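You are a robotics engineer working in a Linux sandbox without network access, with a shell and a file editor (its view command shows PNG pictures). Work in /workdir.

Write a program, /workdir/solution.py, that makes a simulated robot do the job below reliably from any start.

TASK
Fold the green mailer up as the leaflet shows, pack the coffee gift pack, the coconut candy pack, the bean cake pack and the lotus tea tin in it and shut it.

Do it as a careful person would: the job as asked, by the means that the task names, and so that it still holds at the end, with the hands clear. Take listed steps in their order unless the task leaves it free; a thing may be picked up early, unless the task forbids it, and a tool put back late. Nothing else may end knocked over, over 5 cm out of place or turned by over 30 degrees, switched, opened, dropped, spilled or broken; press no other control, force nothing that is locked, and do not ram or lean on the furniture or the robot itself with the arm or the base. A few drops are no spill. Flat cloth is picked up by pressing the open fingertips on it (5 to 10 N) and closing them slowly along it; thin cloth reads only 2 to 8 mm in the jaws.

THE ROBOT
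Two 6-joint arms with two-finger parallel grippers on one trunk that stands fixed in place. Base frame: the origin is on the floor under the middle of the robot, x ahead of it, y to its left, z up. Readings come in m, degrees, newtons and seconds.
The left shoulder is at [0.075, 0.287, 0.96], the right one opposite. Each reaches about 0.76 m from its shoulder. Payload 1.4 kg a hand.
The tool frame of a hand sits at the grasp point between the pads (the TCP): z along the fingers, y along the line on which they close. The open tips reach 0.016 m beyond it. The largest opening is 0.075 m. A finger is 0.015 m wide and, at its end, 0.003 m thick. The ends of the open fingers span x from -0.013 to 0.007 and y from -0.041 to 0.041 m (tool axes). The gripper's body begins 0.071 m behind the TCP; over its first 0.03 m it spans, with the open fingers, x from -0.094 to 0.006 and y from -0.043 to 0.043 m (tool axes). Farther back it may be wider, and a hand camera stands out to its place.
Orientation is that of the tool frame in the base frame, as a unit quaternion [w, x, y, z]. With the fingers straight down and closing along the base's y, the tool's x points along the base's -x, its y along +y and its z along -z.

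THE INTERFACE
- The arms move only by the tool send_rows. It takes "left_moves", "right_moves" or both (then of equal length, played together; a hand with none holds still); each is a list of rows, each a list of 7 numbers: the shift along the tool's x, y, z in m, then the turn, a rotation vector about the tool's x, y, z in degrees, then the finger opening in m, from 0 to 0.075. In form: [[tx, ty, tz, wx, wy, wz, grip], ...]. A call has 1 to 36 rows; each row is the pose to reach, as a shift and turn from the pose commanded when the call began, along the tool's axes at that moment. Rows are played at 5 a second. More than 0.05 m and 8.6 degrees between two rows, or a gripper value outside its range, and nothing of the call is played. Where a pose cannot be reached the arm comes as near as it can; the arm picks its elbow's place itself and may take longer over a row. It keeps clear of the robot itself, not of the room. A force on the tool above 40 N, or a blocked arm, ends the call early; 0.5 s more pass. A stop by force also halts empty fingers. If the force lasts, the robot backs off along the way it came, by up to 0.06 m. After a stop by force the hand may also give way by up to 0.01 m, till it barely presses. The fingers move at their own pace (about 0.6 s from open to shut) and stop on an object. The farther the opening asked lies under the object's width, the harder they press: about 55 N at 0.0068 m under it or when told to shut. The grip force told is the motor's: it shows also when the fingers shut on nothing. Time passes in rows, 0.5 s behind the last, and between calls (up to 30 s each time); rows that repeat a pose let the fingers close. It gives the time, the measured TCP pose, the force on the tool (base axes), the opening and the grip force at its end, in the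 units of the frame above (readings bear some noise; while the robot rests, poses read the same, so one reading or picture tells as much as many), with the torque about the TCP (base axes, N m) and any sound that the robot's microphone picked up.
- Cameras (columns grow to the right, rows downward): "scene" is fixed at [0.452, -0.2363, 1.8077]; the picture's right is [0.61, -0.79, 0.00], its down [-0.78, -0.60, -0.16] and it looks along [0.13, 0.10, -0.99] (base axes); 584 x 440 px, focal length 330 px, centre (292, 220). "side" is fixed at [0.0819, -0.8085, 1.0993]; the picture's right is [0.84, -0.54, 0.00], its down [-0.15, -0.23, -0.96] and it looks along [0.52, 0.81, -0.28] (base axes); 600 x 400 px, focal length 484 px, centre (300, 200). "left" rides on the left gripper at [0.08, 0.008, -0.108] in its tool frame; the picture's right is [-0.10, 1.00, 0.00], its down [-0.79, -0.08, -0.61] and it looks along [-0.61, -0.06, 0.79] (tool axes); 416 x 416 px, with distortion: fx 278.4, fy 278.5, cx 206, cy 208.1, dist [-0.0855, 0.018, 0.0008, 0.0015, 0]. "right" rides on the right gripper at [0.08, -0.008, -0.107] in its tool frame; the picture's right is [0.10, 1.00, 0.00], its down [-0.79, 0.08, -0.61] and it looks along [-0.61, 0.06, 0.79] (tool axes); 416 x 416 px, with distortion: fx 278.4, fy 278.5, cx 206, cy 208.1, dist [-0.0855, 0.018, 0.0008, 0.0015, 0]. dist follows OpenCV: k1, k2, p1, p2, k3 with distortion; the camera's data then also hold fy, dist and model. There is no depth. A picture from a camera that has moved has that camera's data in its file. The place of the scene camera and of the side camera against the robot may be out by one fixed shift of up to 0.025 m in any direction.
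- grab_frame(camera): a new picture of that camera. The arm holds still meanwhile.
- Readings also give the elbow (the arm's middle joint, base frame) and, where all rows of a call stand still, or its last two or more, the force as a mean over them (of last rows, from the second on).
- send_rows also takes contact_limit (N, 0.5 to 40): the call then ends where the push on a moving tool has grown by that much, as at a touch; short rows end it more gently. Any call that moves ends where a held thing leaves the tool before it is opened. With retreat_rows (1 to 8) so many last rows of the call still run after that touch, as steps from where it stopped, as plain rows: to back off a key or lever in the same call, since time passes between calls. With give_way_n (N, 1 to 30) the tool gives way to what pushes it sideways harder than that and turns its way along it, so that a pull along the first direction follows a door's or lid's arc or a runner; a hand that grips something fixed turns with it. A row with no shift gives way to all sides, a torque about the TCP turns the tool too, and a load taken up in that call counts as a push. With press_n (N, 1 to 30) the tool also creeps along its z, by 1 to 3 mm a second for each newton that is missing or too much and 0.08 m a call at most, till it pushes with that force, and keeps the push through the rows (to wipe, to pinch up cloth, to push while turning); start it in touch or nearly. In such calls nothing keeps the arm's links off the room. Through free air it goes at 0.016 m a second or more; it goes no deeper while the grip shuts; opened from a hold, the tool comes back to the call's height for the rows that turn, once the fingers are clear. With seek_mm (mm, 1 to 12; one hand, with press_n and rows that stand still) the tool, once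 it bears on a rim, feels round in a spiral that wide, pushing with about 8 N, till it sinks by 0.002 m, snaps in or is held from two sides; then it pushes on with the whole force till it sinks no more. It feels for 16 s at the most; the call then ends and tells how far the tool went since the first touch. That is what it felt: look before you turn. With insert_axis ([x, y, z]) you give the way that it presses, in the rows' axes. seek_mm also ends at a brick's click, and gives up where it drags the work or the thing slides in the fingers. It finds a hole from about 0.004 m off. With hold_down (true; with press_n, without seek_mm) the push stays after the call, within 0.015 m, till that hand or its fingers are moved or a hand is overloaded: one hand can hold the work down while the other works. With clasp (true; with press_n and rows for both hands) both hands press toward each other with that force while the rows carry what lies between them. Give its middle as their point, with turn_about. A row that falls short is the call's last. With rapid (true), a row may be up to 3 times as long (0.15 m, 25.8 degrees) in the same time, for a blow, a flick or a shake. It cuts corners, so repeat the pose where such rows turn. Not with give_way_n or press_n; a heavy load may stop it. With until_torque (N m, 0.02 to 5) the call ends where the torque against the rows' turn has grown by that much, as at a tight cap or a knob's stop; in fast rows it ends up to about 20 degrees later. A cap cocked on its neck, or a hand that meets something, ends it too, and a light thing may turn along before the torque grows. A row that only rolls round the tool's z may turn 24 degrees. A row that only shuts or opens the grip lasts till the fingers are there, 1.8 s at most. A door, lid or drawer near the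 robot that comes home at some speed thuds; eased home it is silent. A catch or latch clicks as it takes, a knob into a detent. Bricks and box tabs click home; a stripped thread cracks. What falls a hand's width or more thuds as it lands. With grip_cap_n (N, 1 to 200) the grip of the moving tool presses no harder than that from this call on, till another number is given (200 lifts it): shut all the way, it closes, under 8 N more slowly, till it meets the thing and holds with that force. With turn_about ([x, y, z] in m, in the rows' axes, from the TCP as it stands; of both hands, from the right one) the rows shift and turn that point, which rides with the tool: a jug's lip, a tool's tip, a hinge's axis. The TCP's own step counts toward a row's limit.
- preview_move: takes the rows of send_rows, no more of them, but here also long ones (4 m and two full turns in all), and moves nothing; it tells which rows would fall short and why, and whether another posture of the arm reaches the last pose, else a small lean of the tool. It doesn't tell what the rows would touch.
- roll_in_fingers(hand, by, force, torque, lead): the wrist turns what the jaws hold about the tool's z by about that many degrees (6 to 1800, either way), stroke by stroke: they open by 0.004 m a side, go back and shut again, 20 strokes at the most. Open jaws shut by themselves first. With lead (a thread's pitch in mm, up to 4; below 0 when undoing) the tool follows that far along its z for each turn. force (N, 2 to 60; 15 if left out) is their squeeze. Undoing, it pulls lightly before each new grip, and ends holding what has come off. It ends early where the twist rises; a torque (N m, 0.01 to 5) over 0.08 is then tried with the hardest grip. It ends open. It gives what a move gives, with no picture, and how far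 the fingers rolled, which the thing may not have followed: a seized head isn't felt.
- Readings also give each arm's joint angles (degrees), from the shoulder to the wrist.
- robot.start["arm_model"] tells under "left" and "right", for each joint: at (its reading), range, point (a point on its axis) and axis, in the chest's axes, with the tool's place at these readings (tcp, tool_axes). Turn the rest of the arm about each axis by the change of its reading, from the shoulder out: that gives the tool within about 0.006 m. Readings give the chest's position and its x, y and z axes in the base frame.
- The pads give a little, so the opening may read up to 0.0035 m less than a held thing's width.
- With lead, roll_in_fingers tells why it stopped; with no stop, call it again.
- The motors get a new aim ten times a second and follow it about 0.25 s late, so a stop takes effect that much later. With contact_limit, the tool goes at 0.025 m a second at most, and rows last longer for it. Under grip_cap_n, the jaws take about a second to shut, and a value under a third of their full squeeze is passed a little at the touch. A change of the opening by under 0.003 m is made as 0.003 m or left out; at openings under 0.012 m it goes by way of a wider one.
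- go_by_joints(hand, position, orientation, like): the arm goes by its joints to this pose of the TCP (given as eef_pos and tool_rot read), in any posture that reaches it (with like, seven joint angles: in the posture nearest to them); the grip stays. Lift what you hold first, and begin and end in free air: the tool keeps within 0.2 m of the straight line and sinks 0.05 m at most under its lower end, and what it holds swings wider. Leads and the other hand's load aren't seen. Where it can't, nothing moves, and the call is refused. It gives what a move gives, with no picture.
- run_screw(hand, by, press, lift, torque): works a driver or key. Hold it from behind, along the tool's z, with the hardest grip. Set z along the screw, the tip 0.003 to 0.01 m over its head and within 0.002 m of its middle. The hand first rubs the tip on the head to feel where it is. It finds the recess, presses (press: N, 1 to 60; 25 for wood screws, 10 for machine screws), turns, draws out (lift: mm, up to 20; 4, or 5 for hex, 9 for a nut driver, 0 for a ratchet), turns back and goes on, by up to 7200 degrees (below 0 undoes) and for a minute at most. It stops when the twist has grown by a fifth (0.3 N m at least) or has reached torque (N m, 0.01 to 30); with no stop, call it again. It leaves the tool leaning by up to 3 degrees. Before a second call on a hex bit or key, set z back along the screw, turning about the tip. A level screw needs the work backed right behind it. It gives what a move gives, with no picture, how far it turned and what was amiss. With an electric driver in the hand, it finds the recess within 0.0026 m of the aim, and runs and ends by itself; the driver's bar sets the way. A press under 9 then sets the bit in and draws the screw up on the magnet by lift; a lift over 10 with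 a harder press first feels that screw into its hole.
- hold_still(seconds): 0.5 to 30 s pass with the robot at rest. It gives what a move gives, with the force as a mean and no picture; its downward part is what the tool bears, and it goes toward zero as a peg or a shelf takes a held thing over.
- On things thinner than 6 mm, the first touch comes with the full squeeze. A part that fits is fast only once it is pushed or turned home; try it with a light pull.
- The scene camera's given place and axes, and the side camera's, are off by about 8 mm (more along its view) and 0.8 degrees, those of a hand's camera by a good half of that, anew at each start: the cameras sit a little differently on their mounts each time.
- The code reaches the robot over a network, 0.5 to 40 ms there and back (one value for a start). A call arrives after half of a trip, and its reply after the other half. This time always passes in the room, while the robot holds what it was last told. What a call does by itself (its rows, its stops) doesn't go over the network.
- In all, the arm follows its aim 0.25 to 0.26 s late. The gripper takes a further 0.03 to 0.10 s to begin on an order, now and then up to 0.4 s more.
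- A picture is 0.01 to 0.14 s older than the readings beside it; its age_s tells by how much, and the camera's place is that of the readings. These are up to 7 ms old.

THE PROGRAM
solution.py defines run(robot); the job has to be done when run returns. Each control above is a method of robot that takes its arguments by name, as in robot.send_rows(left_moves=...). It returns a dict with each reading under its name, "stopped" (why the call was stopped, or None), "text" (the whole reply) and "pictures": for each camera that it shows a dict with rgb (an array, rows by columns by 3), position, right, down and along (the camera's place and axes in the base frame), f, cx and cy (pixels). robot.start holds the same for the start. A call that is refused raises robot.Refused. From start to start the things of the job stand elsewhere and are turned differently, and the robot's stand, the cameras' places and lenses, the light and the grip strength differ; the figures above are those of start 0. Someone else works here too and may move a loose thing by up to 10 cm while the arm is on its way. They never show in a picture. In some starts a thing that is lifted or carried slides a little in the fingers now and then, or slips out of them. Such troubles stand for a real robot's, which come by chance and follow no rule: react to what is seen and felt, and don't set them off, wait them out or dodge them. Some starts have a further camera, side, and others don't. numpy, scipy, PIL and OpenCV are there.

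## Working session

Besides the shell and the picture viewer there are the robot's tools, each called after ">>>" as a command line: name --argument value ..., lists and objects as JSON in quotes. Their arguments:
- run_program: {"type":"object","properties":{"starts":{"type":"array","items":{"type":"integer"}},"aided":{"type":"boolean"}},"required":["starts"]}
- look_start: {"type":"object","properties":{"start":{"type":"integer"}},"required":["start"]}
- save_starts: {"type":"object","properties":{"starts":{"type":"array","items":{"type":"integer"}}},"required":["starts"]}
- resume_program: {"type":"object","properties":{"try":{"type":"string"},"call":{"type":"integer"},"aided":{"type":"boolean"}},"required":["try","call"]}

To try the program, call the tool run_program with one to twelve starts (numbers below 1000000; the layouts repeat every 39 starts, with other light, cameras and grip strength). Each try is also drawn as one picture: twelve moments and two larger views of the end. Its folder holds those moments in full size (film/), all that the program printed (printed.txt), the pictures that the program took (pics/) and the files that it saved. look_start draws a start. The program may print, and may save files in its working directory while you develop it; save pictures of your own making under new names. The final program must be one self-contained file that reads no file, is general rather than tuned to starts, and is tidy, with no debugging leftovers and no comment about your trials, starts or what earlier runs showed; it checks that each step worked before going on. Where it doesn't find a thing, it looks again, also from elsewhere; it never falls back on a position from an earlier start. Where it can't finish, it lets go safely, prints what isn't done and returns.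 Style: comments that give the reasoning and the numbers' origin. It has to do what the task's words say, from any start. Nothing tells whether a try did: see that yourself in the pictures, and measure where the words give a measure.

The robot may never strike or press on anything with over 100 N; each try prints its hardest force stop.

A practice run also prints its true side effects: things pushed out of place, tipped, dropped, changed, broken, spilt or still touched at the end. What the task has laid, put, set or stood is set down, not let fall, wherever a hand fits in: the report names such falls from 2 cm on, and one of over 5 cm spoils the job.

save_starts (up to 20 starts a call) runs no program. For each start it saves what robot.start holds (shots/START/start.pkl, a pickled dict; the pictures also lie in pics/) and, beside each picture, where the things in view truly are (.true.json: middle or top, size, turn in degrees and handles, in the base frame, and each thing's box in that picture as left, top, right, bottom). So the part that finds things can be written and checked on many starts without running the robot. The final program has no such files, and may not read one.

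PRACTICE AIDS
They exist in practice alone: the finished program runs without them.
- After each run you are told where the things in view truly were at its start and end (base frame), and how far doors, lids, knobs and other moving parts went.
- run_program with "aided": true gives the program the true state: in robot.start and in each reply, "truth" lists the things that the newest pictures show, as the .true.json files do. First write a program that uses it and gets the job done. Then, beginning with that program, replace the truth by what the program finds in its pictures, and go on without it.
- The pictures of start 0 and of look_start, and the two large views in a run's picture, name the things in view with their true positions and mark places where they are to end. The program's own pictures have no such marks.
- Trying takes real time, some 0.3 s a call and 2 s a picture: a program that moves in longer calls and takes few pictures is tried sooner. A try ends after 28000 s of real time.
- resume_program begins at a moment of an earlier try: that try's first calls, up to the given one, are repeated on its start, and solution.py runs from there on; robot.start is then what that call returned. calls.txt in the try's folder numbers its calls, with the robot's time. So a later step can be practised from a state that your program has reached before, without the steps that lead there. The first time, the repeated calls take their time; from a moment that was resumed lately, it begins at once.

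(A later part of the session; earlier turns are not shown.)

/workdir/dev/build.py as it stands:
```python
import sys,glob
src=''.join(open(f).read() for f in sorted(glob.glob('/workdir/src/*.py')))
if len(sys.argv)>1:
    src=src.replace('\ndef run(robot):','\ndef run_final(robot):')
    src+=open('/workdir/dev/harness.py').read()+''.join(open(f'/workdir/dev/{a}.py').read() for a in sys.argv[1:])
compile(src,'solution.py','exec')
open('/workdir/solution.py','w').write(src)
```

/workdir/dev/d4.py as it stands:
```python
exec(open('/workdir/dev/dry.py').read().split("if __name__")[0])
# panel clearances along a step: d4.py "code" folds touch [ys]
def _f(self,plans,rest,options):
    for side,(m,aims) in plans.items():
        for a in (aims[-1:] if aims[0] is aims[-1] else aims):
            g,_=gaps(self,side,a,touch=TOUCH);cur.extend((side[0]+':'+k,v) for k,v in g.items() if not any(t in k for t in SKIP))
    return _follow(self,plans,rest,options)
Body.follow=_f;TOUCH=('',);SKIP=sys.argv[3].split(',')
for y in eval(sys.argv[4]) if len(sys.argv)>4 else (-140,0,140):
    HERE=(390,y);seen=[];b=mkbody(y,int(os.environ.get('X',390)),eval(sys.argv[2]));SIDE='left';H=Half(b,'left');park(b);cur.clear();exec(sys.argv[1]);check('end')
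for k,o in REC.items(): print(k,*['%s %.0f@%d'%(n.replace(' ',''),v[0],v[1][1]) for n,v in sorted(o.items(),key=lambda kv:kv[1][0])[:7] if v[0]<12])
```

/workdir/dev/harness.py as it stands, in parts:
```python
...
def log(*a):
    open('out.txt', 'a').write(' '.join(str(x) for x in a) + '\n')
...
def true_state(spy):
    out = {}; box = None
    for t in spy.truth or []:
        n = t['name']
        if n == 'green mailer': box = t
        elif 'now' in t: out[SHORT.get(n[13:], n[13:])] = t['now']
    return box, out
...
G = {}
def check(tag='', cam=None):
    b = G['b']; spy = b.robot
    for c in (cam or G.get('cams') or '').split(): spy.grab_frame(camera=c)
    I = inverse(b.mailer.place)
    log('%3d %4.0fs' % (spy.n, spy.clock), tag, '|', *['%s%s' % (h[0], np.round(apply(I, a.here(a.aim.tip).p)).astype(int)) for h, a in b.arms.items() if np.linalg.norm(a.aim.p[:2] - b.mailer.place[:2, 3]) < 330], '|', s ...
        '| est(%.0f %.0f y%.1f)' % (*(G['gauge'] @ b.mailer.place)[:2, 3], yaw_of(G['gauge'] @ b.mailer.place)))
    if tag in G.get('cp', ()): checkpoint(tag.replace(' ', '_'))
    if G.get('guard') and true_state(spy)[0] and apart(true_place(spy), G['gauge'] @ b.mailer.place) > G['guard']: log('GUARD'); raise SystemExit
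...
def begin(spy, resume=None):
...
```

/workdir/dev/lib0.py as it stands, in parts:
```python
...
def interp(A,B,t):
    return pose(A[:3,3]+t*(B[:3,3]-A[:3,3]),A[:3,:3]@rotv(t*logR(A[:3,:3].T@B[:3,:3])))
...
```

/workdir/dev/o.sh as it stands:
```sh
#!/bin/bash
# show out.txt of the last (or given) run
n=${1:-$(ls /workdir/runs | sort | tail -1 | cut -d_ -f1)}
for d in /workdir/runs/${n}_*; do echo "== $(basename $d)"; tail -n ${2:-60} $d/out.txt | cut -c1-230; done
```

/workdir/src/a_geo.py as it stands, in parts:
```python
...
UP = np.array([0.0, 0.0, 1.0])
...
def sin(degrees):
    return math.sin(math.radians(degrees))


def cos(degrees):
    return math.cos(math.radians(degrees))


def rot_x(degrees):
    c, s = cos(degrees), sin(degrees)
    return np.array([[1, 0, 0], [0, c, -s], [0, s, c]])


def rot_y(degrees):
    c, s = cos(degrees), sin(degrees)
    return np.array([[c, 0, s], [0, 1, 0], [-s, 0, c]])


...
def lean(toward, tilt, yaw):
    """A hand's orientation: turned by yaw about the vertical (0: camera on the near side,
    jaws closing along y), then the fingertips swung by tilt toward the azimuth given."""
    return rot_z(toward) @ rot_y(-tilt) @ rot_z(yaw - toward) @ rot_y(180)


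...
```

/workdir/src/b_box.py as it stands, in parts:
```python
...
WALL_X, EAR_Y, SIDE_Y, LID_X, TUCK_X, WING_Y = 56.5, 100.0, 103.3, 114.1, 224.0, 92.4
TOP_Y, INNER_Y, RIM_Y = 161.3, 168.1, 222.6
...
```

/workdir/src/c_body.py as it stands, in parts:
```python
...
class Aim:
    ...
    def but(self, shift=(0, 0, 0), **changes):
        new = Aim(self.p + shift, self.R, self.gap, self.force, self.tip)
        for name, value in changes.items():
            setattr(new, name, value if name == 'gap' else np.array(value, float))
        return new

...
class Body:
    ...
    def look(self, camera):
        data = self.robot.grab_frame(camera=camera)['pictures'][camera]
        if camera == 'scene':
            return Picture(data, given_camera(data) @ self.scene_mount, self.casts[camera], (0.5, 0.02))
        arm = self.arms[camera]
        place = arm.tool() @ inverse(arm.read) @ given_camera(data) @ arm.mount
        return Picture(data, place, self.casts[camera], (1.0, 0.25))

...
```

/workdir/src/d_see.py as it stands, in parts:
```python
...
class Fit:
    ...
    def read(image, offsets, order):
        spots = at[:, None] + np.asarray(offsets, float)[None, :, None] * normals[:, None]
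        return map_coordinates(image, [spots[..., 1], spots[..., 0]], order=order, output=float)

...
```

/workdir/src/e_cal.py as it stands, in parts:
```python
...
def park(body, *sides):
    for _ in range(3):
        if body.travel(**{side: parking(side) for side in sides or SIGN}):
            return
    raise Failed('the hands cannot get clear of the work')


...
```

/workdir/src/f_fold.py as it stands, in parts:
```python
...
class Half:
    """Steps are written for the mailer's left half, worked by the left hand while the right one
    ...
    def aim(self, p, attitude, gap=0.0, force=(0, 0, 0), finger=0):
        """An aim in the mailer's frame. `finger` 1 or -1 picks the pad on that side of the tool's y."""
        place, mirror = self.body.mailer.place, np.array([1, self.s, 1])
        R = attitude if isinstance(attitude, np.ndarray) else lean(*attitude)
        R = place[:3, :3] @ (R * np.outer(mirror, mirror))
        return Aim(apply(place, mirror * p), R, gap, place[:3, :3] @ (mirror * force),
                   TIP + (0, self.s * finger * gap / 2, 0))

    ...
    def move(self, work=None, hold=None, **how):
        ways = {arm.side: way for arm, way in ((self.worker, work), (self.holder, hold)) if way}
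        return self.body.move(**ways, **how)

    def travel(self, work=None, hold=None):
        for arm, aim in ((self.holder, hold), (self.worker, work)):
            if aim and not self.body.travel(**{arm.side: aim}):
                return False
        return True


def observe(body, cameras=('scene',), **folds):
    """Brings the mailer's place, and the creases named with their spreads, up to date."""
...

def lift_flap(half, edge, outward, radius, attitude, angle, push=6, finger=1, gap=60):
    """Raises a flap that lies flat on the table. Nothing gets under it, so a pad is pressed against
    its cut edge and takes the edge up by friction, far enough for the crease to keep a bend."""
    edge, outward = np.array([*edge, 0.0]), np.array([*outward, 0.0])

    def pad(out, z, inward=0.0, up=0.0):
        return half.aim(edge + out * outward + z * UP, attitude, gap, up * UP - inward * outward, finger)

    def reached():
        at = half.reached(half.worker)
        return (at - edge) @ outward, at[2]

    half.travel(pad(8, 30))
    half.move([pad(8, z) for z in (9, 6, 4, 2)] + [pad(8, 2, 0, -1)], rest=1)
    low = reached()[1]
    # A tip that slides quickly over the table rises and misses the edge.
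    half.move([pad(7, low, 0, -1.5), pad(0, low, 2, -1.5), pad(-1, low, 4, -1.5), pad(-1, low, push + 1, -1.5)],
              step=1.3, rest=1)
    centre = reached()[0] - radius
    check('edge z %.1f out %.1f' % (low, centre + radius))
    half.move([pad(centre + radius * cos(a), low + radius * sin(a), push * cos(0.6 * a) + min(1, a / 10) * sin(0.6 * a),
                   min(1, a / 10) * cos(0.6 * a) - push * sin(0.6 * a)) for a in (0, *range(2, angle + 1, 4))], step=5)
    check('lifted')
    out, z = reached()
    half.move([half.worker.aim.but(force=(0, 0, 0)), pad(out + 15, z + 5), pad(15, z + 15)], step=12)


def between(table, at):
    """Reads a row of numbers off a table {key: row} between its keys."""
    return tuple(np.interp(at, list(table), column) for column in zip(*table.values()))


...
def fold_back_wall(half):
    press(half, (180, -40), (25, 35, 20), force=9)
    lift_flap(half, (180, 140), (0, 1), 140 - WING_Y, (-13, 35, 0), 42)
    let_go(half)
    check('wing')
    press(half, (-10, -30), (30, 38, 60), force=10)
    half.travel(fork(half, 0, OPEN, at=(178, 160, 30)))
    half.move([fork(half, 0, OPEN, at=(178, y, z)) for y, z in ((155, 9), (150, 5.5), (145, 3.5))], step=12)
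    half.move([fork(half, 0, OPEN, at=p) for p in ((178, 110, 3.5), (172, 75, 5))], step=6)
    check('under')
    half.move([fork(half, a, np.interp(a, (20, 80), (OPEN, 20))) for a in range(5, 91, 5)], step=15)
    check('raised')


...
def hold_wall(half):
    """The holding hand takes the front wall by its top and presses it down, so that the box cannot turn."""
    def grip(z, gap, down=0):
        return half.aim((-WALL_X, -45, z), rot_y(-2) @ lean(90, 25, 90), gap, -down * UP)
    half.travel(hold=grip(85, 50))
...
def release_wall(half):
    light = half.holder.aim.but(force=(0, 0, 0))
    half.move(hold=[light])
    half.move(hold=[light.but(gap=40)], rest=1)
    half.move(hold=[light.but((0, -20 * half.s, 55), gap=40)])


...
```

>>> resume_program --try "050_start17" --call 116 --aided true

```text
start 17: the program ran to its end; ended at 267 s after 48 calls; force stops 0; side effects: none; picture: runs/051_start17/film.png
truly, at the start (base frame, m): green mailer middle [0.363, -0.196, 0.721], turned -57.0 degrees; coffee gift pack middle [0.345, 0.175, 0.731], turned -81.0 degrees; green mailer inside top [0.366, -0.194, 0.723], turned -57.0 degrees; coconut candy pack middle [0.327, -0.423, 0.729], turned -106.0 degrees; bean cake pack middle [0.475, 0.179, 0.729], turned -120.0 degrees; lotus tea tin middle [0.443, -0.467, 0.73], turned 9.0 degrees; green mailer left inner wall middle [0.255, -0.032, 0.721], turned to 0.0 degrees (shut 90.0, open 0.0); green mailer left wall top middle [0.272, -0.058, 0.721], turned to 0.0 degrees (shut 90.0, open 0.0); green mailer left outer wall middle [0.29, -0.086, 0.721], turned to -0.0 degrees (shut 90.0, open 0.0); green mailer left back ear middle [0.365, -0.046, 0.721], turned to 0.0 degrees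 (shut 90.0, open 0.0); green mailer right front ear middle [0.361, -0.347, 0.721], turned to -0.0 degrees (shut 90.0, open 0.0); green mailer front wall middle [0.292, -0.243, 0.721], turned to 0.0 degrees (shut 90.0, open 0.0); green mailer left front ear middle [0.224, -0.138, 0.721], turned to -0.0 degrees (shut 90.0, open 0.0); green mailer right outer wall middle [0.436, -0.307, 0.721], turned to -0.0 degrees (shut 90.0, open 0.0); green mailer left lid wing middle [0.443, -0.008, 0.721], turned to 0.0 degrees (shut 90.0, open 0.0); green mailer right wall top middle [0.453, -0.334, 0.721], turned to 0.0 degrees (shut 90.0, open 0.0)
truly, at the end (base frame, m): green mailer middle [0.397, -0.154, 0.721], turned -91.0 degrees; coffee gift pack middle [0.345, 0.175, 0.731], turned -81.0 degrees; green mailer inside top [0.401, -0.154, 0.723], turned -91.0 degrees; coconut candy pack middle [0.327, -0.423, 0.729], turned -106.0 degrees; bean cake pack middle [0.475, 0.179, 0.729], turned -120.0 degrees; lotus tea tin middle [0.443, -0.467, 0.73], turned 9.0 degrees; green mailer right inner wall middle [0.395, -0.351, 0.722], turned to -0.0 degrees (shut 90.0, open 0.0); green mailer right wall top middle [0.395, -0.319, 0.722], turned to -0.0 degrees (shut 90.0, open 0.0); green mailer right front ear middle [0.362, -0.255, 0.751], turned to 87.8 degrees (shut 90.0, open 0.0); green mailer right lid wing middle [0.48, -0.268, 0.832], turned to 0.1 degrees (shut 90.0, open 0.0); green mailer right outer wall middle [0.395, -0.287, 0.722], turned to 0.1 degrees (shut 90.0, open 0.0); green mailer right back ear middle [0.435, -0.256, 0.755], turned to 86.7 degrees (shut 90.0, open 0.0); table chilli sauce bottle flip cap middle [0.27, -0.85, 0.907], turned to -0.0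 degrees (shut 0.0, open 150.0); green mailer front wall middle [0.338, -0.154, 0.75], turned to 85.0 degrees (shut 90.0, open 0.0); table chilli sauce bottle middle [0.27, -0.85, 0.821], turned -160.0 degrees; green mailer tuck flap middle [0.502, -0.155, 0.908], turned to -1.1 degrees (shut 90.0, open 0.0)
truly, parts that move: green mailer left inner wall turns from 90 (shut) to 0 (open) degrees: 0 at the start, 0 to 0 on the way, -0 at the end; green mailer left wall top turns from 90 (shut) to 0 (open) degrees: 0 at the start, 0 to 0 on the way, 0 at the end; green mailer left outer wall turns from 90 (shut) to 0 (open) degrees: -0 at the start, -0 to 0.7 on the way, 0.2 at the end; green mailer left back ear turns from 90 (shut) to 0 (open) degrees: 0 at the start, -22.5 to 163.1 on the way, 83.7 at the end; green mailer right front ear turns from 90 (shut) to 0 (open) degrees: -0 at the start, -27.2 to 168.2 on the way, 87.8 at the end; green mailer front wall turns from 90 (shut) to 0 (open) degrees: 0 at the start, 0 to 149.1 on the way, 85 at the end; green mailer left front ear turns from 90 (shut) to 0 (open) degrees: -0 at the start, -10.9 to 167.4 on the way, 87.3 at the end; green mailer right outer wall turns from 90 (shut) to 0 (open) degrees: -0 at the start, -0 to 0.5 on the way, 0.1 at the end
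```

```bash
cd /workdir; dev/o.sh
```

```text
== 051_start17
124  194s stroke | l[-58  44  29] r[ 20 -98  16] | rbe=99 front=88 lfe=-11 rfe=-11 back=81 box(395 -153 0 y0 t0) | est(395 -152 y0.7)
129  206s ear | l[-58  44  29] r[ 50 -67  17] | rbe=170 front=88 lfe=-11 back=76 rfe=-11 box(396 -152 0 y0 t0) | est(395 -152 y0.7)
134  216s ear | l[-58  44  29] r[-46 -68  13] | rfe=168 front=88 lfe=-11 rbe=87 back=76 box(395 -152 0 y0 t0) | est(395 -152 y0.7)
146  236s stroke | l[18 98 17] r[-55 -45  31] | lbe=92 front=88 rfe=88 lfe=-11 rbe=87 lw=5 box(396 -154 0 y0 t0) | est(395 -152 y0.7)
151  247s ear | l[49 65 19] r[-55 -45  31] | lbe=163 front=88 rfe=88 back=76 lw=5 rbe=87 lfe=-11 box(397 -154 0 y-1 t0) | est(395 -152 y0.7)
156  256s ear | l[-45  68  14] r[-55 -45  31] | lfe=167 front=88 rfe=88 lbe=84 rbe=87 back=75 box(396 -154 1 y-1 t0) | est(395 -152 y0.7)
164  267s ears | | rfe=88 rbe=87 front=85 tf=-1 box(397 -154 0 y-1 t0) | est(396 -152 y0.3)
checkpoint ears call 164
end: calls 164 pics 9 clock 267.0 real 150
```

```bash
cd /workdir
cat >> src/f_fold.py <<'E'


def fold_side(half):
    """Raises the side flap, rolls its inner wall over the ears, and squeezes the two walls together."""
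    lift_flap(half, (0, RIM_Y), (0, 1), RIM_Y - SIDE_Y, (-25, 20, 0), 38, push=3.5)
    check('side lifted')

    def jaws(y, z, tilt, gap=0.0, force=(0, 0)):
        """The tip of the inner finger; the hand leans forward too, to stay clear of the lid."""
        return half.aim((-18, y, z), rot_y(-15) @ lean(-90, tilt, 0), gap, (0, *force), -1)

    def under(angle):
        return jaws(SIDE_Y + 102 * cos(angle) + 4 * sin(angle), 102 * sin(angle) + 1, np.interp(angle, (20, 90), (45, 30)),
                    force=(-0.6 * sin(angle), 0.6 * cos(angle)))

    def over(angle):
        """The inner wall is this far from upright. The outer finger stays behind the outer wall."""
        radius, tilt = np.interp(angle, (0, 90), (42, 36)), np.interp(angle, (90, 120, 145, 175), (30, 20, 10, 0))
        normal = np.array([-cos(angle), -sin(angle)])
        y, z = (np.interp(angle, (0, 180), (SIDE_Y, 96.5)), 60) + radius * np.array([-sin(angle), cos(angle)]) - 3 * normal
        return jaws(y, z, tilt, max(0, SIDE_Y + 2 - y) / cos(tilt), 1.3 * normal)

    half.move([jaws(245, 45, 40), jaws(232, 22, 45), jaws(218, 13, 45)], step=15)
    half.move([under(a) for a in range(8, 91, 8)] + [under(90)], step=12)
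    check('side up')
    for k in (60, 120, 150, 180):
        half.move([over(a) for a in range(k - (50 if k <= 120 else 20), k + 1, 10)], step=7)
        check('over %d' % k)

    def squeeze(y, gap, down=0):
        return half.aim((-18, y, 24), rot_y(-15) @ lean(0, 0, 0), gap, -down * UP)

    half.move([squeeze(100, 5)], rest=2)
    check('squeezed gap %.1f' % half.worker.gap)
    half.move([squeeze(100, 5, 5), squeeze(95, 5, 5), squeeze(105, 5, 5), squeeze(100, 5)], step=2.5)
    check('rocked')
    half.move([squeeze(100, 36)], rest=2)
    half.move([half.worker.aim.but((0, 0, 55))])
    half.body.mailer.folds.update({f'{half.side} {name}': 90 for name in ('outer', 'top', 'inner')})
    check('side')
E
sed -i 's/return half.aim((-WALL_X, -45, z), rot_y(-2) @ lean(90, 25, 90), gap, -down \* UP)/return half.aim((-WALL_X, -55, z), rot_y(-2) @ lean(90, 32, 90), gap, -down * UP)/' src/f_fold.py
cat > dev/x9.py <<'E'
def experiment(spy):
    b=begin(spy,'/workdir/runs/051_start17/state_ears.pkl')
    G.update(cams='scene',cp=('sides',),guard=40)
    for side in ('right','left'):
        half=Half(b,side);hold_wall(half);fold_side(half);release_wall(half)
    park(b);observe(b,front=5,back=5,lid=4);check('sides','scene side')
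E
python3 dev/d4.py "hold_wall(H);check('h');fold_side(H);release_wall(H)" "{'back':84,'front':85,**{s+' '+e+' ear':88 for s in SIGN for e in ('front','back')}}" "inner,outer,top,floor" "(-150,0,150)"; python3 dev/build.py x9
```

```text
(0, 'h') r:front -1@-150
(1, 'edge') l:table 9@-150 Wtable 9@-150
(2, 'lifted') l:table 9@-150 Wtable 9@-150
(3, 'side lifted')
(4, 'side up')
(5, 'over 60') l:leftwing 9@-150 l:leftfrontear 9@150
(6, 'over 120') l:leftfrontear 2@150 l:leftwing 6@-150 l:leftbackear 12@-150
(7, 'over 150') l:leftfrontear 2@150 l:leftwing 9@-150 l:leftbackear 11@0
(8, 'over 180') l:leftfrontear 2@150 l:leftbackear 10@150
(9, 'squeezed gap 5.0') l:leftfrontear 0@150 l:leftbackear 9@-150
(10, 'rocked') l:leftfrontear -1@150 l:leftbackear 9@0
(11, 'side')
(12, 'end') r:front -1@-150
```

>>> resume_program --try "051_start17" --call 164 --aided true

```text
start 17: the program ran to its end; ended at 367 s after 70 calls; force stops 0; side effects: none; picture: runs/052_start17/film.png
truly, at the start (base frame, m): green mailer middle [0.363, -0.196, 0.721], turned -57.0 degrees; coffee gift pack middle [0.345, 0.175, 0.731], turned -81.0 degrees; green mailer inside top [0.366, -0.194, 0.723], turned -57.0 degrees; coconut candy pack middle [0.327, -0.423, 0.729], turned -106.0 degrees; bean cake pack middle [0.475, 0.179, 0.729], turned -120.0 degrees; lotus tea tin middle [0.443, -0.467, 0.73], turned 9.0 degrees; green mailer left inner wall middle [0.255, -0.032, 0.721], turned to 0.0 degrees (shut 90.0, open 0.0); green mailer left wall top middle [0.272, -0.058, 0.721], turned to 0.0 degrees (shut 90.0, open 0.0); green mailer left outer wall middle [0.29, -0.086, 0.721], turned to -0.0 degrees (shut 90.0, open 0.0); green mailer left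 back ear middle [0.365, -0.046, 0.721], turned to 0.0 degrees (shut 90.0, open 0.0); green mailer right front ear middle [0.361, -0.347, 0.721], turned to -0.0 degrees (shut 90.0, open 0.0); green mailer front wall middle [0.292, -0.243, 0.721], turned to 0.0 degrees (shut 90.0, open 0.0); green mailer left front ear middle [0.224, -0.138, 0.721], turned to -0.0 degrees (shut 90.0, open 0.0); green mailer right outer wall middle [0.436, -0.307, 0.721], turned to -0.0 degrees (shut 90.0, open 0.0); green mailer left lid wing middle [0.443, -0.008, 0.721], turned to 0.0 degrees (shut 90.0, open 0.0); green mailer right wall top middle [0.453, -0.334, 0.721], turned to 0.0 degrees (shut 90.0, open 0.0)
truly, at the end (base frame, m): green mailer middle [0.398, -0.153, 0.721], turned -91.0 degrees; coffee gift pack middle [0.345, 0.175, 0.731], turned -81.0 degrees; green mailer inside top [0.402, -0.153, 0.723], turned -91.0 degrees; coconut candy pack middle [0.327, -0.423, 0.729], turned -106.0 degrees; bean cake pack middle [0.475, 0.179, 0.729], turned -120.0 degrees; lotus tea tin middle [0.443, -0.467, 0.73], turned 9.0 degrees; green mailer right inner wall middle [0.396, -0.349, 0.722], turned to -0.6 degrees (shut 90.0, open 0.0); green mailer right wall top middle [0.396, -0.318, 0.722], turned to -0.5 degrees (shut 90.0, open 0.0); green mailer right front ear middle [0.363, -0.253, 0.751], turned to 87.8 degrees (shut 90.0, open 0.0); green mailer right lid wing middle [0.483, -0.267, 0.831], turned to 0.1 degrees (shut 90.0, open 0.0); green mailer right outer wall middle [0.396, -0.285, 0.722], turned to 0.7 degrees (shut 90.0, open 0.0); green mailer right back ear middle [0.437, -0.255, 0.755], turned to 86.6 degrees (shut 90.0, open 0.0); green mailer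 front wall middle [0.339, -0.152, 0.75], turned to 85.0 degrees (shut 90.0, open 0.0); table chilli sauce bottle middle [0.27, -0.85, 0.821], turned -160.0 degrees; green mailer tuck flap middle [0.505, -0.154, 0.908], turned to -1.0 degrees (shut 90.0, open 0.0); green mailer lid middle [0.484, -0.154, 0.831], turned to 0.0 degrees (shut 90.0, open 0.0)
truly, parts that move: green mailer left inner wall turns from 90 (shut) to 0 (open) degrees: 0 at the start, -0.9 to 0 on the way, -0.8 at the end; green mailer left wall top turns from 90 (shut) to 0 (open) degrees: 0 at the start, -0.8 to 0 on the way, -0.7 at the end; green mailer left outer wall turns from 90 (shut) to 0 (open) degrees: -0 at the start, -0 to 0.8 on the way, 0.7 at the end; green mailer left back ear turns from 90 (shut) to 0 (open) degrees: 0 at the start, -5.2 to 163.1 on the way, 83.6 at the end; green mailer right front ear turns from 90 (shut) to 0 (open) degrees: -0 at the start, -10.9 to 168.2 on the way, 87.8 at the end; green mailer front wall turns from 90 (shut) to 0 (open) degrees: 0 at the start, 0 to 88.4 on the way, 85 at the end; green mailer left front ear turns from 90 (shut) to 0 (open) degrees: -0 at the start, -10.9 to 167.4 on the way, 87.3 at the end; green mailer right outer wall turns from 90 (shut) to 0 (open) degrees: -0 at the start, -0 to 0.8 on the way, 0.7 at the end
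```

```bash
cd /workdir; dev/o.sh
```

```text
== 052_start17
172  283s edge z 2.2 out 4.6 | l[-57  53  32] r[  -1 -227    2] | lfe=87 front=88 rfe=88 lbe=84 rbe=87 box(397 -154 0 y-1 t0) | est(396 -152 y0.3)
174  288s lifted | l[-57  54  32] r[  -5 -184   73] | lfe=87 front=88 rfe=88 rt=-1 rbe=87 ro=1 ri=-1 lbe=84 box(397 -154 0 y-1 t0) | est(396 -152 y0.3)
176  290s side lifted | l[-57  54  32] r[   1 -238   88] | lfe=87 front=88 lbe=84 ri=-1 rt=-1 ro=1 rfe=88 box(397 -154 0 y-1 t0) | est(396 -152 y0.3)
179  298s side up | l[-57  54  32] r[ -18 -105  104] | lfe=87 front=88 rfe=88 rbe=87 lbe=84 ro=1 rt=-1 box(397 -154 0 y-1 t0) | est(396 -152 y0.3)
181  300s over 60 | l[-57  54  32] r[-21 -69  79] | lfe=87 rfe=88 front=88 rbe=87 ro=1 lbe=84 rt=-1 box(397 -154 0 y-1 t0) | est(396 -152 y0.3)
183  302s over 120 | l[-57  54  32] r[-20 -71  40] | rfe=88 lfe=87 rbe=87 ro=1 front=88 rt=-1 lbe=84 ri=-1 box(397 -154 0 y-1 t0) | est(396 -152 y0.3)
185  303s over 150 | l[-57  54  32] r[-20 -84  27] | rfe=88 lfe=87 ro=1 rbe=87 front=88 lbe=84 ri=-1 box(397 -154 0 y-1 t0) | est(396 -152 y0.3)
187  304s over 180 | l[-57  54  32] r[ -19 -101   23] | rfe=88 lfe=87 ro=1 rbe=87 front=88 ri=-1 lbe=84 box(397 -154 0 y-1 t0) | est(396 -152 y0.3)
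189  306s squeezed gap 5.2 | l[-57  54  32] r[ -16 -100   24] | rfe=90 lfe=87 ro=1 rbe=87 front=88 lbe=84 ri=-1 box(397 -154 0 y-1 t0) | est(396 -152 y0.3)
191  308s rocked | l[-57  54  32] r[ -18 -101   24] | rfe=90 lfe=87 ro=1 rbe=87 front=88 lbe=84 ri=-1 box(397 -154 0 y-1 t0) | est(396 -152 y0.3)
194  310s side | l[-57  54  32] r[ -17 -100   79] | lfe=87 rfe=88 front=88 rbe=87 ro=1 lbe=84 box(397 -154 0 y-1 t0) | est(396 -152 y0.3)
205  331s edge z 3.3 out -1.8 | l[ -2 221   4] r[-57 -55  31] | rfe=88 front=88 lfe=87 ro=1 rbe=87 lbe=84 box(397 -154 0 y-1 t0) | est(396 -152 y0.3)
207  335s lifted | l[  6 169  84] r[-57 -55  31] | rfe=88 front=88 lbe=84 lfe=87 lw=5 ro=1 lo=1 lt=-1 rbe=87 li=-1 box(397 -155 1 y-1 t0) | est(396 -152 y0.3)
209  337s side lifted | l[ -1 238 100] r[-57 -55  31] | rfe=88 front=88 ro=1 rbe=87 li=-1 lt=-1 lw=5 back=75 lo=1 box(397 -155 0 y-1 t0) | est(396 -152 y0.3)
212  345s side up | l[-18 104 105] r[-57 -55  31] | rfe=88 front=88 lfe=87 lbe=84 rbe=87 lw=5 lo=1 lt=-1 box(397 -155 0 y-1 t0) | est(396 -152 y0.3)
214  347s over 60 | l[-19  69  80] r[-57 -55  31] | rfe=88 lfe=87 front=88 lbe=84 lo=1 rbe=87 lt=-1 lw=5 box(397 -155 0 y-1 t0) | est(396 -152 y0.3)
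216  349s over 120 | l[-21  76  37] r[-57 -55  31] | lfe=87 rfe=88 lo=1 front=88 lbe=84 lt=-1 li=-1 rbe=87 box(397 -155 0 y-1 t0) | est(396 -152 y0.3)
218  350s over 150 | l[-21  89  25] r[-57 -55  31] | lfe=87 rfe=88 lo=1 front=88 lbe=84 lt=-1 li=-1 rbe=87 box(397 -155 0 y-1 t0) | est(396 -152 y0.3)
220  352s over 180 | l[-20 104  23] r[-57 -55  31] | lfe=74 lo=1 rfe=88 front=88 lbe=84 lt=-1 li=-1 rbe=87 box(397 -155 0 y-1 t0) | est(396 -152 y0.3)
222  353s squeezed gap 5.2 | l[-18  98  25] r[-57 -54  31] | lfe=88 rfe=88 lo=1 lbe=84 front=88 lt=-1 rbe=87 li=-1 box(397 -154 1 y-1 t0) | est(396 -152 y0.3)
224  355s rocked | l[-20  98  25] r[-57 -54  32] | lfe=89 rfe=88 lo=1 front=88 lbe=84 lt=-1 rbe=87 li=-1 box(396 -153 1 y-1 t0) | est(396 -152 y0.3)
227  358s side | l[-19 100  79] r[-57 -54  31] | rfe=88 lfe=87 front=88 lbe=84 lo=1 rbe=87 lw=5 box(396 -153 0 y-1 t0) | est(396 -152 y0.3)
234  366s sides | | rfe=88 rbe=87 front=85 tf=-1 box(398 -153 0 y-1 t0) | est(401 -146 y-0.0)
checkpoint sides call 234
end: calls 234 pics 25 clock 366.3 real 184
```

```bash
cd /workdir; cat > dev/x10.py <<'E'
def trial(half,att,push,rise,top=20,x=0):
    edge=np.array([x,RIM_Y,0.]);o=np.array([0,1.,0])
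    pad=lambda out,z,inward=0.,up=0.: half.aim(edge+out*o+z*UP,att,60,up*UP-inward*o,1)
    def reached():
        at=half.reached(half.worker);return (at-edge)@o,at[2]
    half.travel(pad(10,30));half.move([pad(10,z) for z in (9,6,4,2)]+[pad(10,2,0,-1)],rest=1);low=reached()[1]
    half.move([pad(9,low,0,-1.5),pad(2,low,2,-1.5),pad(0,low,4,-1.5),pad(0,low,push+1,-1.5)],step=1.3,rest=1)
    out,z=reached()
    f=lambda: ' '.join('%.1f'%true_state(half.body.robot)[1].get(half.side+' '+k,99) for k in ('outer','top','inner'))
    half.move([pad(out,low,push,0)],rest=1);r1=reached()
    half.move([pad(out,low+5,push,0.3)],step=rise,rest=1);half.body.look('scene');a=f();r2=reached()
    half.move([pad(out-2,low+top,push,0.5)],step=3,rest=1);half.body.look('scene');r3=reached()
    log(half.side,att,push,rise,'low %.1f'%low,np.array([out,z,*r1,*r2,*r3]),'|',a,'|',f())
    half.move([half.worker.aim.but(force=(0,0,0)),pad(15,25)],step=12)
def experiment(spy):
    b=begin(spy,'/workdir/runs/051_start17/state_ears.pkl')
    for side in ('right','left'):
        half=Half(b,side);hold_wall(half)
        for v in (((-25,20,0),3.5,1),((-25,20,0),6,1),((-13,35,0),6,2),((-40,24,0),4,1)): trial(half,*v)
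        release_wall(half)
E
python3 dev/build.py x10
```

```text
(no output)
```

>>> resume_program --try "051_start17" --call 164 --aided true

```text
start 17: the program ran to its end; ended at 391 s after 86 calls; force stops 0; side effects: none; picture: runs/053_start17/film.png
truly, at the start (base frame, m): green mailer middle [0.363, -0.196, 0.721], turned -57.0 degrees; coffee gift pack middle [0.345, 0.175, 0.731], turned -81.0 degrees; green mailer inside top [0.366, -0.194, 0.723], turned -57.0 degrees; coconut candy pack middle [0.327, -0.423, 0.729], turned -106.0 degrees; bean cake pack middle [0.475, 0.179, 0.729], turned -120.0 degrees; lotus tea tin middle [0.443, -0.467, 0.73], turned 9.0 degrees; green mailer left inner wall middle [0.255, -0.032, 0.721], turned to 0.0 degrees (shut 90.0, open 0.0); green mailer left wall top middle [0.272, -0.058, 0.721], turned to 0.0 degrees (shut 90.0, open 0.0); green mailer left outer wall middle [0.29, -0.086, 0.721], turned to -0.0 degrees (shut 90.0, open 0.0); green mailer left back ear middle [0.365, -0.046, 0.721], turned to 0.0 degrees (shut 90.0, open 0.0); green mailer right front ear middle [0.361, -0.347, 0.721], turned to -0.0 degrees (shut 90.0, open 0.0); green mailer front wall middle [0.292, -0.243, 0.721], turned to 0.0 degrees (shut 90.0, open 0.0); green mailer left front ear middle [0.224, -0.138, 0.721], turned to -0.0 degrees (shut 90.0, open 0.0); green mailer right outer wall middle [0.436, -0.307, 0.721], turned to -0.0 degrees (shut 90.0, open 0.0); green mailer left lid wing middle [0.443, -0.008, 0.721], turned to 0.0 degrees (shut 90.0, open 0.0); green mailer right wall top middle [0.453, -0.334, 0.721], turned to 0.0 degrees (shut 90.0, open 0.0)
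truly, at the end (base frame, m): green mailer middle [0.397, -0.155, 0.721], turned -92.0 degrees; coffee gift pack middle [0.345, 0.175, 0.731], turned -81.0 degrees; green mailer inside top [0.401, -0.155, 0.723], turned -92.0 degrees; coconut candy pack middle [0.327, -0.423, 0.729], turned -106.0 degrees; bean cake pack middle [0.475, 0.179, 0.729], turned -120.0 degrees; lotus tea tin middle [0.443, -0.467, 0.73], turned 9.0 degrees; green mailer left inner wall middle [0.403, 0.042, 0.722], turned to 0.7 degrees (shut 90.0, open 0.0); green mailer left wall top middle [0.402, 0.01, 0.722], turned to 0.6 degrees (shut 90.0, open 0.0); green mailer right front ear middle [0.36, -0.255, 0.751], turned to 87.7 degrees (shut 90.0, open 0.0); green mailer left outer wall middle [0.401, -0.022, 0.722], turned to 0.0 degrees (shut 90.0, open 0.0); green mailer front wall middle [0.338, -0.153, 0.75], turned to 85.0 degrees (shut 90.0, open 0.0); green mailer right back ear middle [0.434, -0.257, 0.755], turned to 86.6 degrees (shut 90.0, open 0.0); green mailer left front ear middle [0.366, -0.053, 0.751], turned to 87.2 degrees (shut 90.0, open 0.0); green mailer left back ear middle [0.44, -0.053, 0.755], turned to 83.6 degrees (shut 90.0, open 0.0); green mailer right outer wall middle [0.394, -0.287, 0.722], turned to 0.2 degrees (shut 90.0, open 0.0); green mailer right wall top middle [0.393, -0.319, 0.722], turned to 0.5 degrees (shut 90.0, open 0.0)
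truly, parts that move: green mailer left inner wall turns from 90 (shut) to 0 (open) degrees: 0 at the start, 0 to 7.1 on the way, 0.7 at the end; green mailer left wall top turns from 90 (shut) to 0 (open) degrees: 0 at the start, 0 to 7.5 on the way, 0.6 at the end; green mailer left outer wall turns from 90 (shut) to 0 (open) degrees: -0 at the start, -0 to 5.8 on the way, 0 at the end; green mailer left back ear turns from 90 (shut) to 0 (open) degrees: 0 at the start, 0 to 83.7 on the way, 83.6 at the end; green mailer right front ear turns from 90 (shut) to 0 (open) degrees: -0 at the start, -0 to 87.8 on the way, 87.7 at the end; green mailer front wall turns from 90 (shut) to 0 (open) degrees: 0 at the start, 0 to 88.7 on the way, 85 at the end; green mailer left front ear turns from 90 (shut) to 0 (open) degrees: -0 at the start, -0 to 87.3 on the way, 87.2 at the end; green mailer right outer wall turns from 90 (shut) to 0 (open) degrees: -0 at the start, -0 to 6 on the way, 0.2 at the end
```

```bash
cd /workdir; dev/o.sh
```

```text
== 053_start17
right (-25, 20, 0) 3.5 1 low 2.0 [ 3.   2.4  2.2  2.8  2.   6.5  1.  22.6] | 1.7 0.3 0.1 | 6.0 3.9 3.5
right (-25, 20, 0) 6 1 low 2.0 [ 3.5  2.3  2.5  3.2  2.4  6.2  0.8 22.8] | 1.7 0.6 0.7 | 4.5 6.1 5.7
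right (-13, 35, 0) 6 2 low 4.3 [ 3.1  4.6  2.4  4.6  1.6  8.5  0.6 24.2] | 2.0 0.4 0.5 | 4.1 6.1 5.7
right (-40, 24, 0) 4 1 low 2.4 [ 2.4  2.6  1.3  3.2  1.3  6.9  0.2 22.7] | 1.9 0.4 0.5 | 5.6 4.7 4.2
left (-25, 20, 0) 3.5 1 low 3.5 [-1.1  3.9 -1.2  4.6 -1.3  8.4 -2.8 24.8] | 1.9 0.3 0.1 | 5.8 4.2 3.7
left (-25, 20, 0) 6 1 low 3.8 [-1.1  4.5 -1.7  5.7 -1.8  9.4 -5.  27.1] | 2.4 0.7 0.7 | 4.5 7.5 7.1
left (-13, 35, 0) 6 2 low 5.3 [-1.9  6.5 -2.1  7.2 -2.  10.8 -4.7 28.1] | 2.0 0.4 0.1 | 4.2 6.7 6.3
left (-40, 24, 0) 4 1 low 3.9 [-3.6  4.2 -3.1  4.6 -3.3  9.3 -5.  24.2] | 1.9 0.5 0.3 | 5.2 4.7 4.2
end: calls 250 pics 16 clock 390.5 real 205
```

```bash
cd /workdir; python3 - <<'E'
p='src/f_fold.py';s=open(p).read()
a=s.index('def lift_flap(');b=s.index('def between(')
s=s[:a]+'''def catch_edge(half, x, y, attitude, gap, push):
    """Nothing gets under a flap that lies flat on the table. So a finger is pressed against its cut
    edge, from outside along y, and takes it up by friction. Returns the finger's y and z at the touch."""
    def pad(y, z, inward=0.0, up=0.0):
        return half.aim((x, y, z), attitude, gap, (0, -inward, up), 1)

    half.travel(pad(y + 10, 30))
    half.move([pad(y + 10, z) for z in (9, 6, 4, 2)] + [pad(y + 10, 2, 0, -1)], rest=1)
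    low = half.reached(half.worker)[2]
    # A tip that slides quickly over the table rises and misses the edge; one that starts up quickly loses it.
    half.move([pad(y + 9, low, 0, -1.5), pad(y + 2, low, 2, -1.5), pad(y, low, 4, -1.5), pad(y, low, push + 1, -1.5)],
              step=1.3, rest=1)
    y = half.reached(half.worker)[1]
    half.move([pad(y, low, push)], rest=1)
    half.move([pad(y, low + 5, push, 0.3)], step=1.25)
    check('edge y %.1f z %.1f' % (y, low))
    return y, low


def lift_wing(half):
    """Bends the lid's wing up far enough for its crease to keep a bend."""
    attitude, radius = (-13, 35, 0), 140 - WING_Y
    y, low = catch_edge(half, 180, 140, attitude, 60, 6)
    half.move([half.aim((180, y - radius + radius * cos(a), low + radius * sin(a)), attitude, 60,
                        rot_x(0.6 * a) @ (0, -6, 1), 1) for a in range(10, 43, 4)], step=5)
    y, z = half.reached(half.worker)[1:]
    half.move([half.worker.aim.but(force=(0, 0, 0))]
              + [half.aim(p, attitude, 60, finger=1) for p in ((180, y + 15, z + 5), (180, 155, z + 15))], step=12)


'''+s[b:]
s=s.replace("    lift_flap(half, (180, 140), (0, 1), 140 - WING_Y, (-13, 35, 0), 42)\n","    lift_wing(half)\n")
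a=s.index("    lift_flap(half, (0, RIM_Y)");b=s.index("    def jaws(y, z, tilt")
s=s[:a]+s[b:]
s=s.replace('''def jaws(y, z, tilt, gap=0.0, force=(0, 0)):''','''def jaws(y, z, tilt, gap=0.0, force=(0, 0), x=-18):''').replace("half.aim((-18, y, z), rot_y(-15) @ lean(-90, tilt, 0), gap, (0, *force), -1)","half.aim((x, y, z), rot_y(-15) @ lean(-90, tilt, 0), gap, (0, *force), -1)")
s=s.replace('''    half.move([jaws(245, 45, 40), jaws(232, 22, 45), jaws(218, 13, 45)], step=15)
    half.move([under(a) for a in range(8, 91, 8)] + [under(90)], step=12)
''','''    y, low = catch_edge(half, -2, RIM_Y + 3, rot_y(-15) @ lean(-90, 16, 0), 0, 4)
    half.move([jaws(y - 2, low + 18, 17, force=(-3.5, 0.3), x=-2)], step=3)
    check('lifted')
    half.move([jaws(y - 6, low + 30, 30, force=(-3, 0), x=-2), jaws(y - 14, low + 36, 42, force=(-2, 0), x=-2)], step=3, swing=4)
    check('slipped under')
    half.move([under(a) for a in range(26, 91, 8)], step=12)
''')
open(p,'w').write(s)
E
cat > dev/x9.py <<'E'
def experiment(spy):
    b=begin(spy,'/workdir/runs/051_start17/state_ears.pkl')
    G.update(cams='scene',cp=('sides',),guard=40)
    for side in ('right','left'):
        half=Half(b,side);hold_wall(half);fold_side(half);release_wall(half)
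        b.look('scene')
        if true_state(spy)[1].get(side+' outer',90)<60: return
    park(b);observe(b,front=5,back=5,lid=4);check('sides','scene side')
E
python3 dev/build.py x9
```

```text
(no output)
```

>>> resume_program --try "051_start17" --call 164 --aided true

```text
start 17: the program ran to its end; ended at 310 s after 35 calls; force stops 0; side effects: none; picture: runs/054_start17/film.png
truly, at the start (base frame, m): green mailer middle [0.363, -0.196, 0.721], turned -57.0 degrees; coffee gift pack middle [0.345, 0.175, 0.731], turned -81.0 degrees; green mailer inside top [0.366, -0.194, 0.723], turned -57.0 degrees; coconut candy pack middle [0.327, -0.423, 0.729], turned -106.0 degrees; bean cake pack middle [0.475, 0.179, 0.729], turned -120.0 degrees; lotus tea tin middle [0.443, -0.467, 0.73], turned 9.0 degrees; green mailer left inner wall middle [0.255, -0.032, 0.721], turned to 0.0 degrees (shut 90.0, open 0.0); green mailer left wall top middle [0.272, -0.058, 0.721], turned to 0.0 degrees (shut 90.0, open 0.0); green mailer left outer wall middle [0.29, -0.086, 0.721], turned to -0.0 degrees (shut 90.0, open 0.0); green mailer left back ear middle [0.365, -0.046, 0.721], turned to 0.0 degrees (shut 90.0, open 0.0); green mailer right front ear middle [0.361, -0.347, 0.721], turned to -0.0 degrees (shut 90.0, open 0.0); green mailer front wall middle [0.292, -0.243, 0.721], turned to 0.0 degrees (shut 90.0, open 0.0); green mailer left front ear middle [0.224, -0.138, 0.721], turned to -0.0 degrees (shut 90.0, open 0.0); green mailer right outer wall middle [0.436, -0.307, 0.721], turned to -0.0 degrees (shut 90.0, open 0.0); green mailer left lid wing middle [0.443, -0.008, 0.721], turned to 0.0 degrees (shut 90.0, open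 0.0); green mailer right wall top middle [0.453, -0.334, 0.721], turned to 0.0 degrees (shut 90.0, open 0.0)
truly, at the end (base frame, m): green mailer middle [0.397, -0.155, 0.721], turned -91.0 degrees; coffee gift pack middle [0.345, 0.175, 0.731], turned -81.0 degrees; green mailer inside top [0.401, -0.155, 0.723], turned -91.0 degrees; coconut candy pack middle [0.327, -0.423, 0.729], turned -106.0 degrees; bean cake pack middle [0.475, 0.179, 0.729], turned -120.0 degrees; lotus tea tin middle [0.443, -0.467, 0.73], turned 9.0 degrees; green mailer right front ear middle [0.362, -0.255, 0.751], turned to 87.9 degrees (shut 90.0, open 0.0); green mailer left front ear middle [0.364, -0.053, 0.751], turned to 87.3 degrees (shut 90.0, open 0.0); green mailer right back ear middle [0.435, -0.256, 0.755], turned to 86.7 degrees (shut 90.0, open 0.0); green mailer right outer wall middle [0.396, -0.287, 0.722], turned to 0.0 degrees (shut 90.0, open 0.0); green mailer right lid wing middle [0.481, -0.269, 0.832], turned to 0.1 degrees (shut 90.0, open 0.0); green mailer front wall middle [0.338, -0.154, 0.75], turned to 85.0 degrees (shut 90.0, open 0.0); green mailer right wall top middle [0.395, -0.319, 0.722], turned to 0.7 degrees (shut 90.0, open 0.0); green mailer left back ear middle [0.438, -0.052, 0.755], turned to 83.7 degrees (shut 90.0, open 0.0); green mailer left outer wall middle [0.398, -0.022, 0.722], turned to 0.2 degrees (shut 90.0, open 0.0); green mailer right inner wall middle [0.395, -0.351, 0.722], turned to 0.9 degrees (shut 90.0, open 0.0)
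truly, parts that move: green mailer left inner wall turns from 90 (shut) to 0 (open) degrees: 0 at the start, 0 to 0 on the way, -0 at the end; green mailer left wall top turns from 90 (shut) to 0 (open) degrees: 0 at the start, 0 to 0 on the way, -0 at the end; green mailer left outer wall turns from 90 (shut) to 0 (open) degrees: -0 at the start, -0 to 0.2 on the way, 0.2 at the end; green mailer left back ear turns from 90 (shut) to 0 (open) degrees: 0 at the start, 0 to 83.7 on the way, 83.7 at the end; green mailer right front ear turns from 90 (shut) to 0 (open) degrees: -0 at the start, -0 to 92.3 on the way, 87.9 at the end; green mailer front wall turns from 90 (shut) to 0 (open) degrees: 0 at the start, 0 to 88 on the way, 85 at the end; green mailer left front ear turns from 90 (shut) to 0 (open) degrees: -0 at the start, -0 to 87.3 on the way, 87.3 at the end; green mailer right outer wall turns from 90 (shut) to 0 (open) degrees: -0 at the start, -0 to 1.4 on the way, 0 at the end
```

```bash
cd /workdir; dev/o.sh | sed 's/ [lr][fb]e=8[3-9]//g; s/| est.*//'
```

```text
== 054_start17
174  285s edge y 227.1 z 1.5 | l[-58  53  32] r[  -4 -226    5] | front=88 ro=1 box(397 -154 0 y-1 t0) 
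176  287s lifted | l[-58  53  32] r[  -4 -220   21] | ri=1 front=88 box(397 -154 0 y-1 t0) 
178  289s slipped under | l[-58  53  32] r[  -5 -203   41] | ri=1 front=88 box(397 -154 0 y-1 t0) 
180  294s side up | l[-57  53  32] r[ -18 -104  104] | front=88 box(397 -154 0 y-1 t0) 
182  296s over 60 | l[-57  53  32] r[-21 -69  78] | front=88 box(397 -154 0 y-1 t0) 
184  298s over 120 | l[-57  53  32] r[-20 -72  41] | front=88 ri=1 box(397 -154 0 y-1 t0) 
186  299s over 150 | l[-57  53  32] r[-20 -84  28] | front=88 ri=1 box(397 -154 0 y-1 t0) 
188  300s over 180 | l[-58  53  32] r[ -19 -101   23] | front=88 ri=1 box(397 -154 0 y-1 t0) 
190  302s squeezed gap 4.1 | l[-58  53  32] r[ -17 -100   24] | rfe=92 front=88 ri=1 box(397 -154 0 y-1 t0) 
192  304s rocked | l[-57  53  32] r[ -18 -100   24] | rfe=91 front=88 ri=1 box(397 -154 0 y-1 t0) 
195  306s side | l[-58  53  32] r[ -17 -101   79] | front=88 box(397 -154 0 y-1 t0) 
end: calls 199 pics 12 clock 309.6 real 71
```

```bash
cd /workdir; python3 - <<'E'
p='src/f_fold.py';s=open(p).read()
s=s.replace('''def jaws(y, z, tilt, gap=0.0, force=(0, 0), x=-18):''','''def jaws(y, z, tilt, gap=0.0, force=(0, 0), x=-18, finger=-1):''').replace("rot_y(-15) @ lean(-90, tilt, 0), gap, (0, *force), -1)","rot_y(-15) @ lean(-90, tilt, 0), gap, (0, *force), finger)")
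s=s.replace('''    def under(angle):
        return jaws(SIDE_Y + 102 * cos(angle) + 4 * sin(angle), 102 * sin(angle) + 1, np.interp(angle, (20, 90), (45, 30)),
                    force=(-0.6 * sin(angle), 0.6 * cos(angle)))
''','''    def under(angle, radius=102, **how):
        return jaws(SIDE_Y + radius * cos(angle) + 4 * sin(angle), radius * sin(angle) + 1, np.interp(angle, (20, 90), (45, 30)),
                    force=(-0.6 * sin(angle), 0.6 * cos(angle)), **how)
''')
a=s.index("    y, low = catch_edge(half, -2, RIM_Y + 3");b=s.index("    check('side up')")
s=s[:a]+'''    # Only the pads grip well enough, so the outer finger starts the fold; the inner one has to finish it.
    y, low = catch_edge(half, -2, RIM_Y, rot_y(-15) @ lean(-90, 9, 0), 50, 4.5)
    pad = dict(gap=50, x=-2, finger=1)
    half.move([jaws(y - 2, low + 18, 12, force=(-3.5, 0.3), **pad)], step=3)
    check('lifted')
    half.move([jaws(y - 6, low + 28, 25, force=(-3, 0), **pad), jaws(y - 14, low + 34, 40, force=(-2, 0), **pad)], step=3, swing=4)
    check('slipped under')
    half.move([under(a, **pad) for a in range(26, 67, 8)], step=12)
    check('first')
    half.move([under(a, **pad) for a in (52, 38, 24)] + [under(20, 150, **pad), under(16, 150), under(16)], step=15)
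    check('changed')
    half.move([under(a) for a in range(26, 91, 8)], step=12)
'''+s[b:]
open(p,'w').write(s)
E
python3 dev/build.py x9
```

```text
(no output)
```

>>> resume_program --try "051_start17" --call 164 --aided true

```text
start 17: the program ran to its end; ended at 317 s after 39 calls; force stops 0; side effects: none; picture: runs/055_start17/film.png
truly, at the start (base frame, m): green mailer middle [0.363, -0.196, 0.721], turned -57.0 degrees; coffee gift pack middle [0.345, 0.175, 0.731], turned -81.0 degrees; green mailer inside top [0.366, -0.194, 0.723], turned -57.0 degrees; coconut candy pack middle [0.327, -0.423, 0.729], turned -106.0 degrees; bean cake pack middle [0.475, 0.179, 0.729], turned -120.0 degrees; lotus tea tin middle [0.443, -0.467, 0.73], turned 9.0 degrees; green mailer left inner wall middle [0.255, -0.032, 0.721], turned to 0.0 degrees (shut 90.0, open 0.0); green mailer left wall top middle [0.272, -0.058, 0.721], turned to 0.0 degrees (shut 90.0, open 0.0); green mailer left outer wall middle [0.29, -0.086, 0.721], turned to -0.0 degrees (shut 90.0, open 0.0); green mailer left back ear middle [0.365, -0.046, 0.721], turned to 0.0 degrees (shut 90.0, open 0.0); green mailer right front ear middle [0.361, -0.347, 0.721], turned to -0.0 degrees (shut 90.0, open 0.0); green mailer front wall middle [0.292, -0.243, 0.721], turned to 0.0 degrees (shut 90.0, open 0.0); green mailer left front ear middle [0.224, -0.138, 0.721], turned to -0.0 degrees (shut 90.0, open 0.0); green mailer right outer wall middle [0.436, -0.307, 0.721], turned to -0.0 degrees (shut 90.0, open 0.0); green mailer left lid wing middle [0.443, -0.008, 0.721], turned to 0.0 degrees (shut 90.0, open 0.0); green mailer right wall top middle [0.453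, -0.334, 0.721], turned to 0.0 degrees (shut 90.0, open 0.0)
truly, at the end (base frame, m): green mailer middle [0.397, -0.154, 0.721], turned -91.0 degrees; coffee gift pack middle [0.345, 0.175, 0.731], turned -81.0 degrees; green mailer inside top [0.401, -0.154, 0.723], turned -91.0 degrees; coconut candy pack middle [0.327, -0.423, 0.729], turned -106.0 degrees; bean cake pack middle [0.475, 0.179, 0.729], turned -120.0 degrees; lotus tea tin middle [0.443, -0.467, 0.73], turned 9.0 degrees; green mailer right front ear middle [0.362, -0.255, 0.751], turned to 87.9 degrees (shut 90.0, open 0.0); green mailer left front ear middle [0.364, -0.053, 0.751], turned to 87.2 degrees (shut 90.0, open 0.0); green mailer right back ear middle [0.435, -0.256, 0.755], turned to 86.6 degrees (shut 90.0, open 0.0); green mailer right outer wall middle [0.395, -0.287, 0.722], turned to 0.0 degrees (shut 90.0, open 0.0); green mailer right lid wing middle [0.481, -0.268, 0.832], turned to 0.1 degrees (shut 90.0, open 0.0); green mailer front wall middle [0.338, -0.154, 0.75], turned to 85.0 degrees (shut 90.0, open 0.0); green mailer right wall top middle [0.395, -0.319, 0.722], turned to 0.1 degrees (shut 90.0, open 0.0); green mailer left back ear middle [0.437, -0.052, 0.755], turned to 83.7 degrees (shut 90.0, open 0.0); green mailer left outer wall middle [0.398, -0.022, 0.722], turned to 0.2 degrees (shut 90.0, open 0.0); green mailer left wall top middle [0.398, 0.011, 0.722], turned to -0.0 degrees (shut 90.0, open 0.0)
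truly, parts that move: green mailer left inner wall turns from 90 (shut) to 0 (open) degrees: 0 at the start, 0 to 0 on the way, -0 at the end; green mailer left wall top turns from 90 (shut) to 0 (open) degrees: 0 at the start, 0 to 0 on the way, -0 at the end; green mailer left outer wall turns from 90 (shut) to 0 (open) degrees: -0 at the start, -0 to 0.2 on the way, 0.2 at the end; green mailer left back ear turns from 90 (shut) to 0 (open) degrees: 0 at the start, 0 to 83.7 on the way, 83.7 at the end; green mailer right front ear turns from 90 (shut) to 0 (open) degrees: -0 at the start, -0 to 91 on the way, 87.9 at the end; green mailer front wall turns from 90 (shut) to 0 (open) degrees: 0 at the start, 0 to 88 on the way, 85 at the end; green mailer left front ear turns from 90 (shut) to 0 (open) degrees: -0 at the start, -0 to 87.3 on the way, 87.2 at the end; green mailer right outer wall turns from 90 (shut) to 0 (open) degrees: -0 at the start, -0 to 5 on the way, 0 at the end
```

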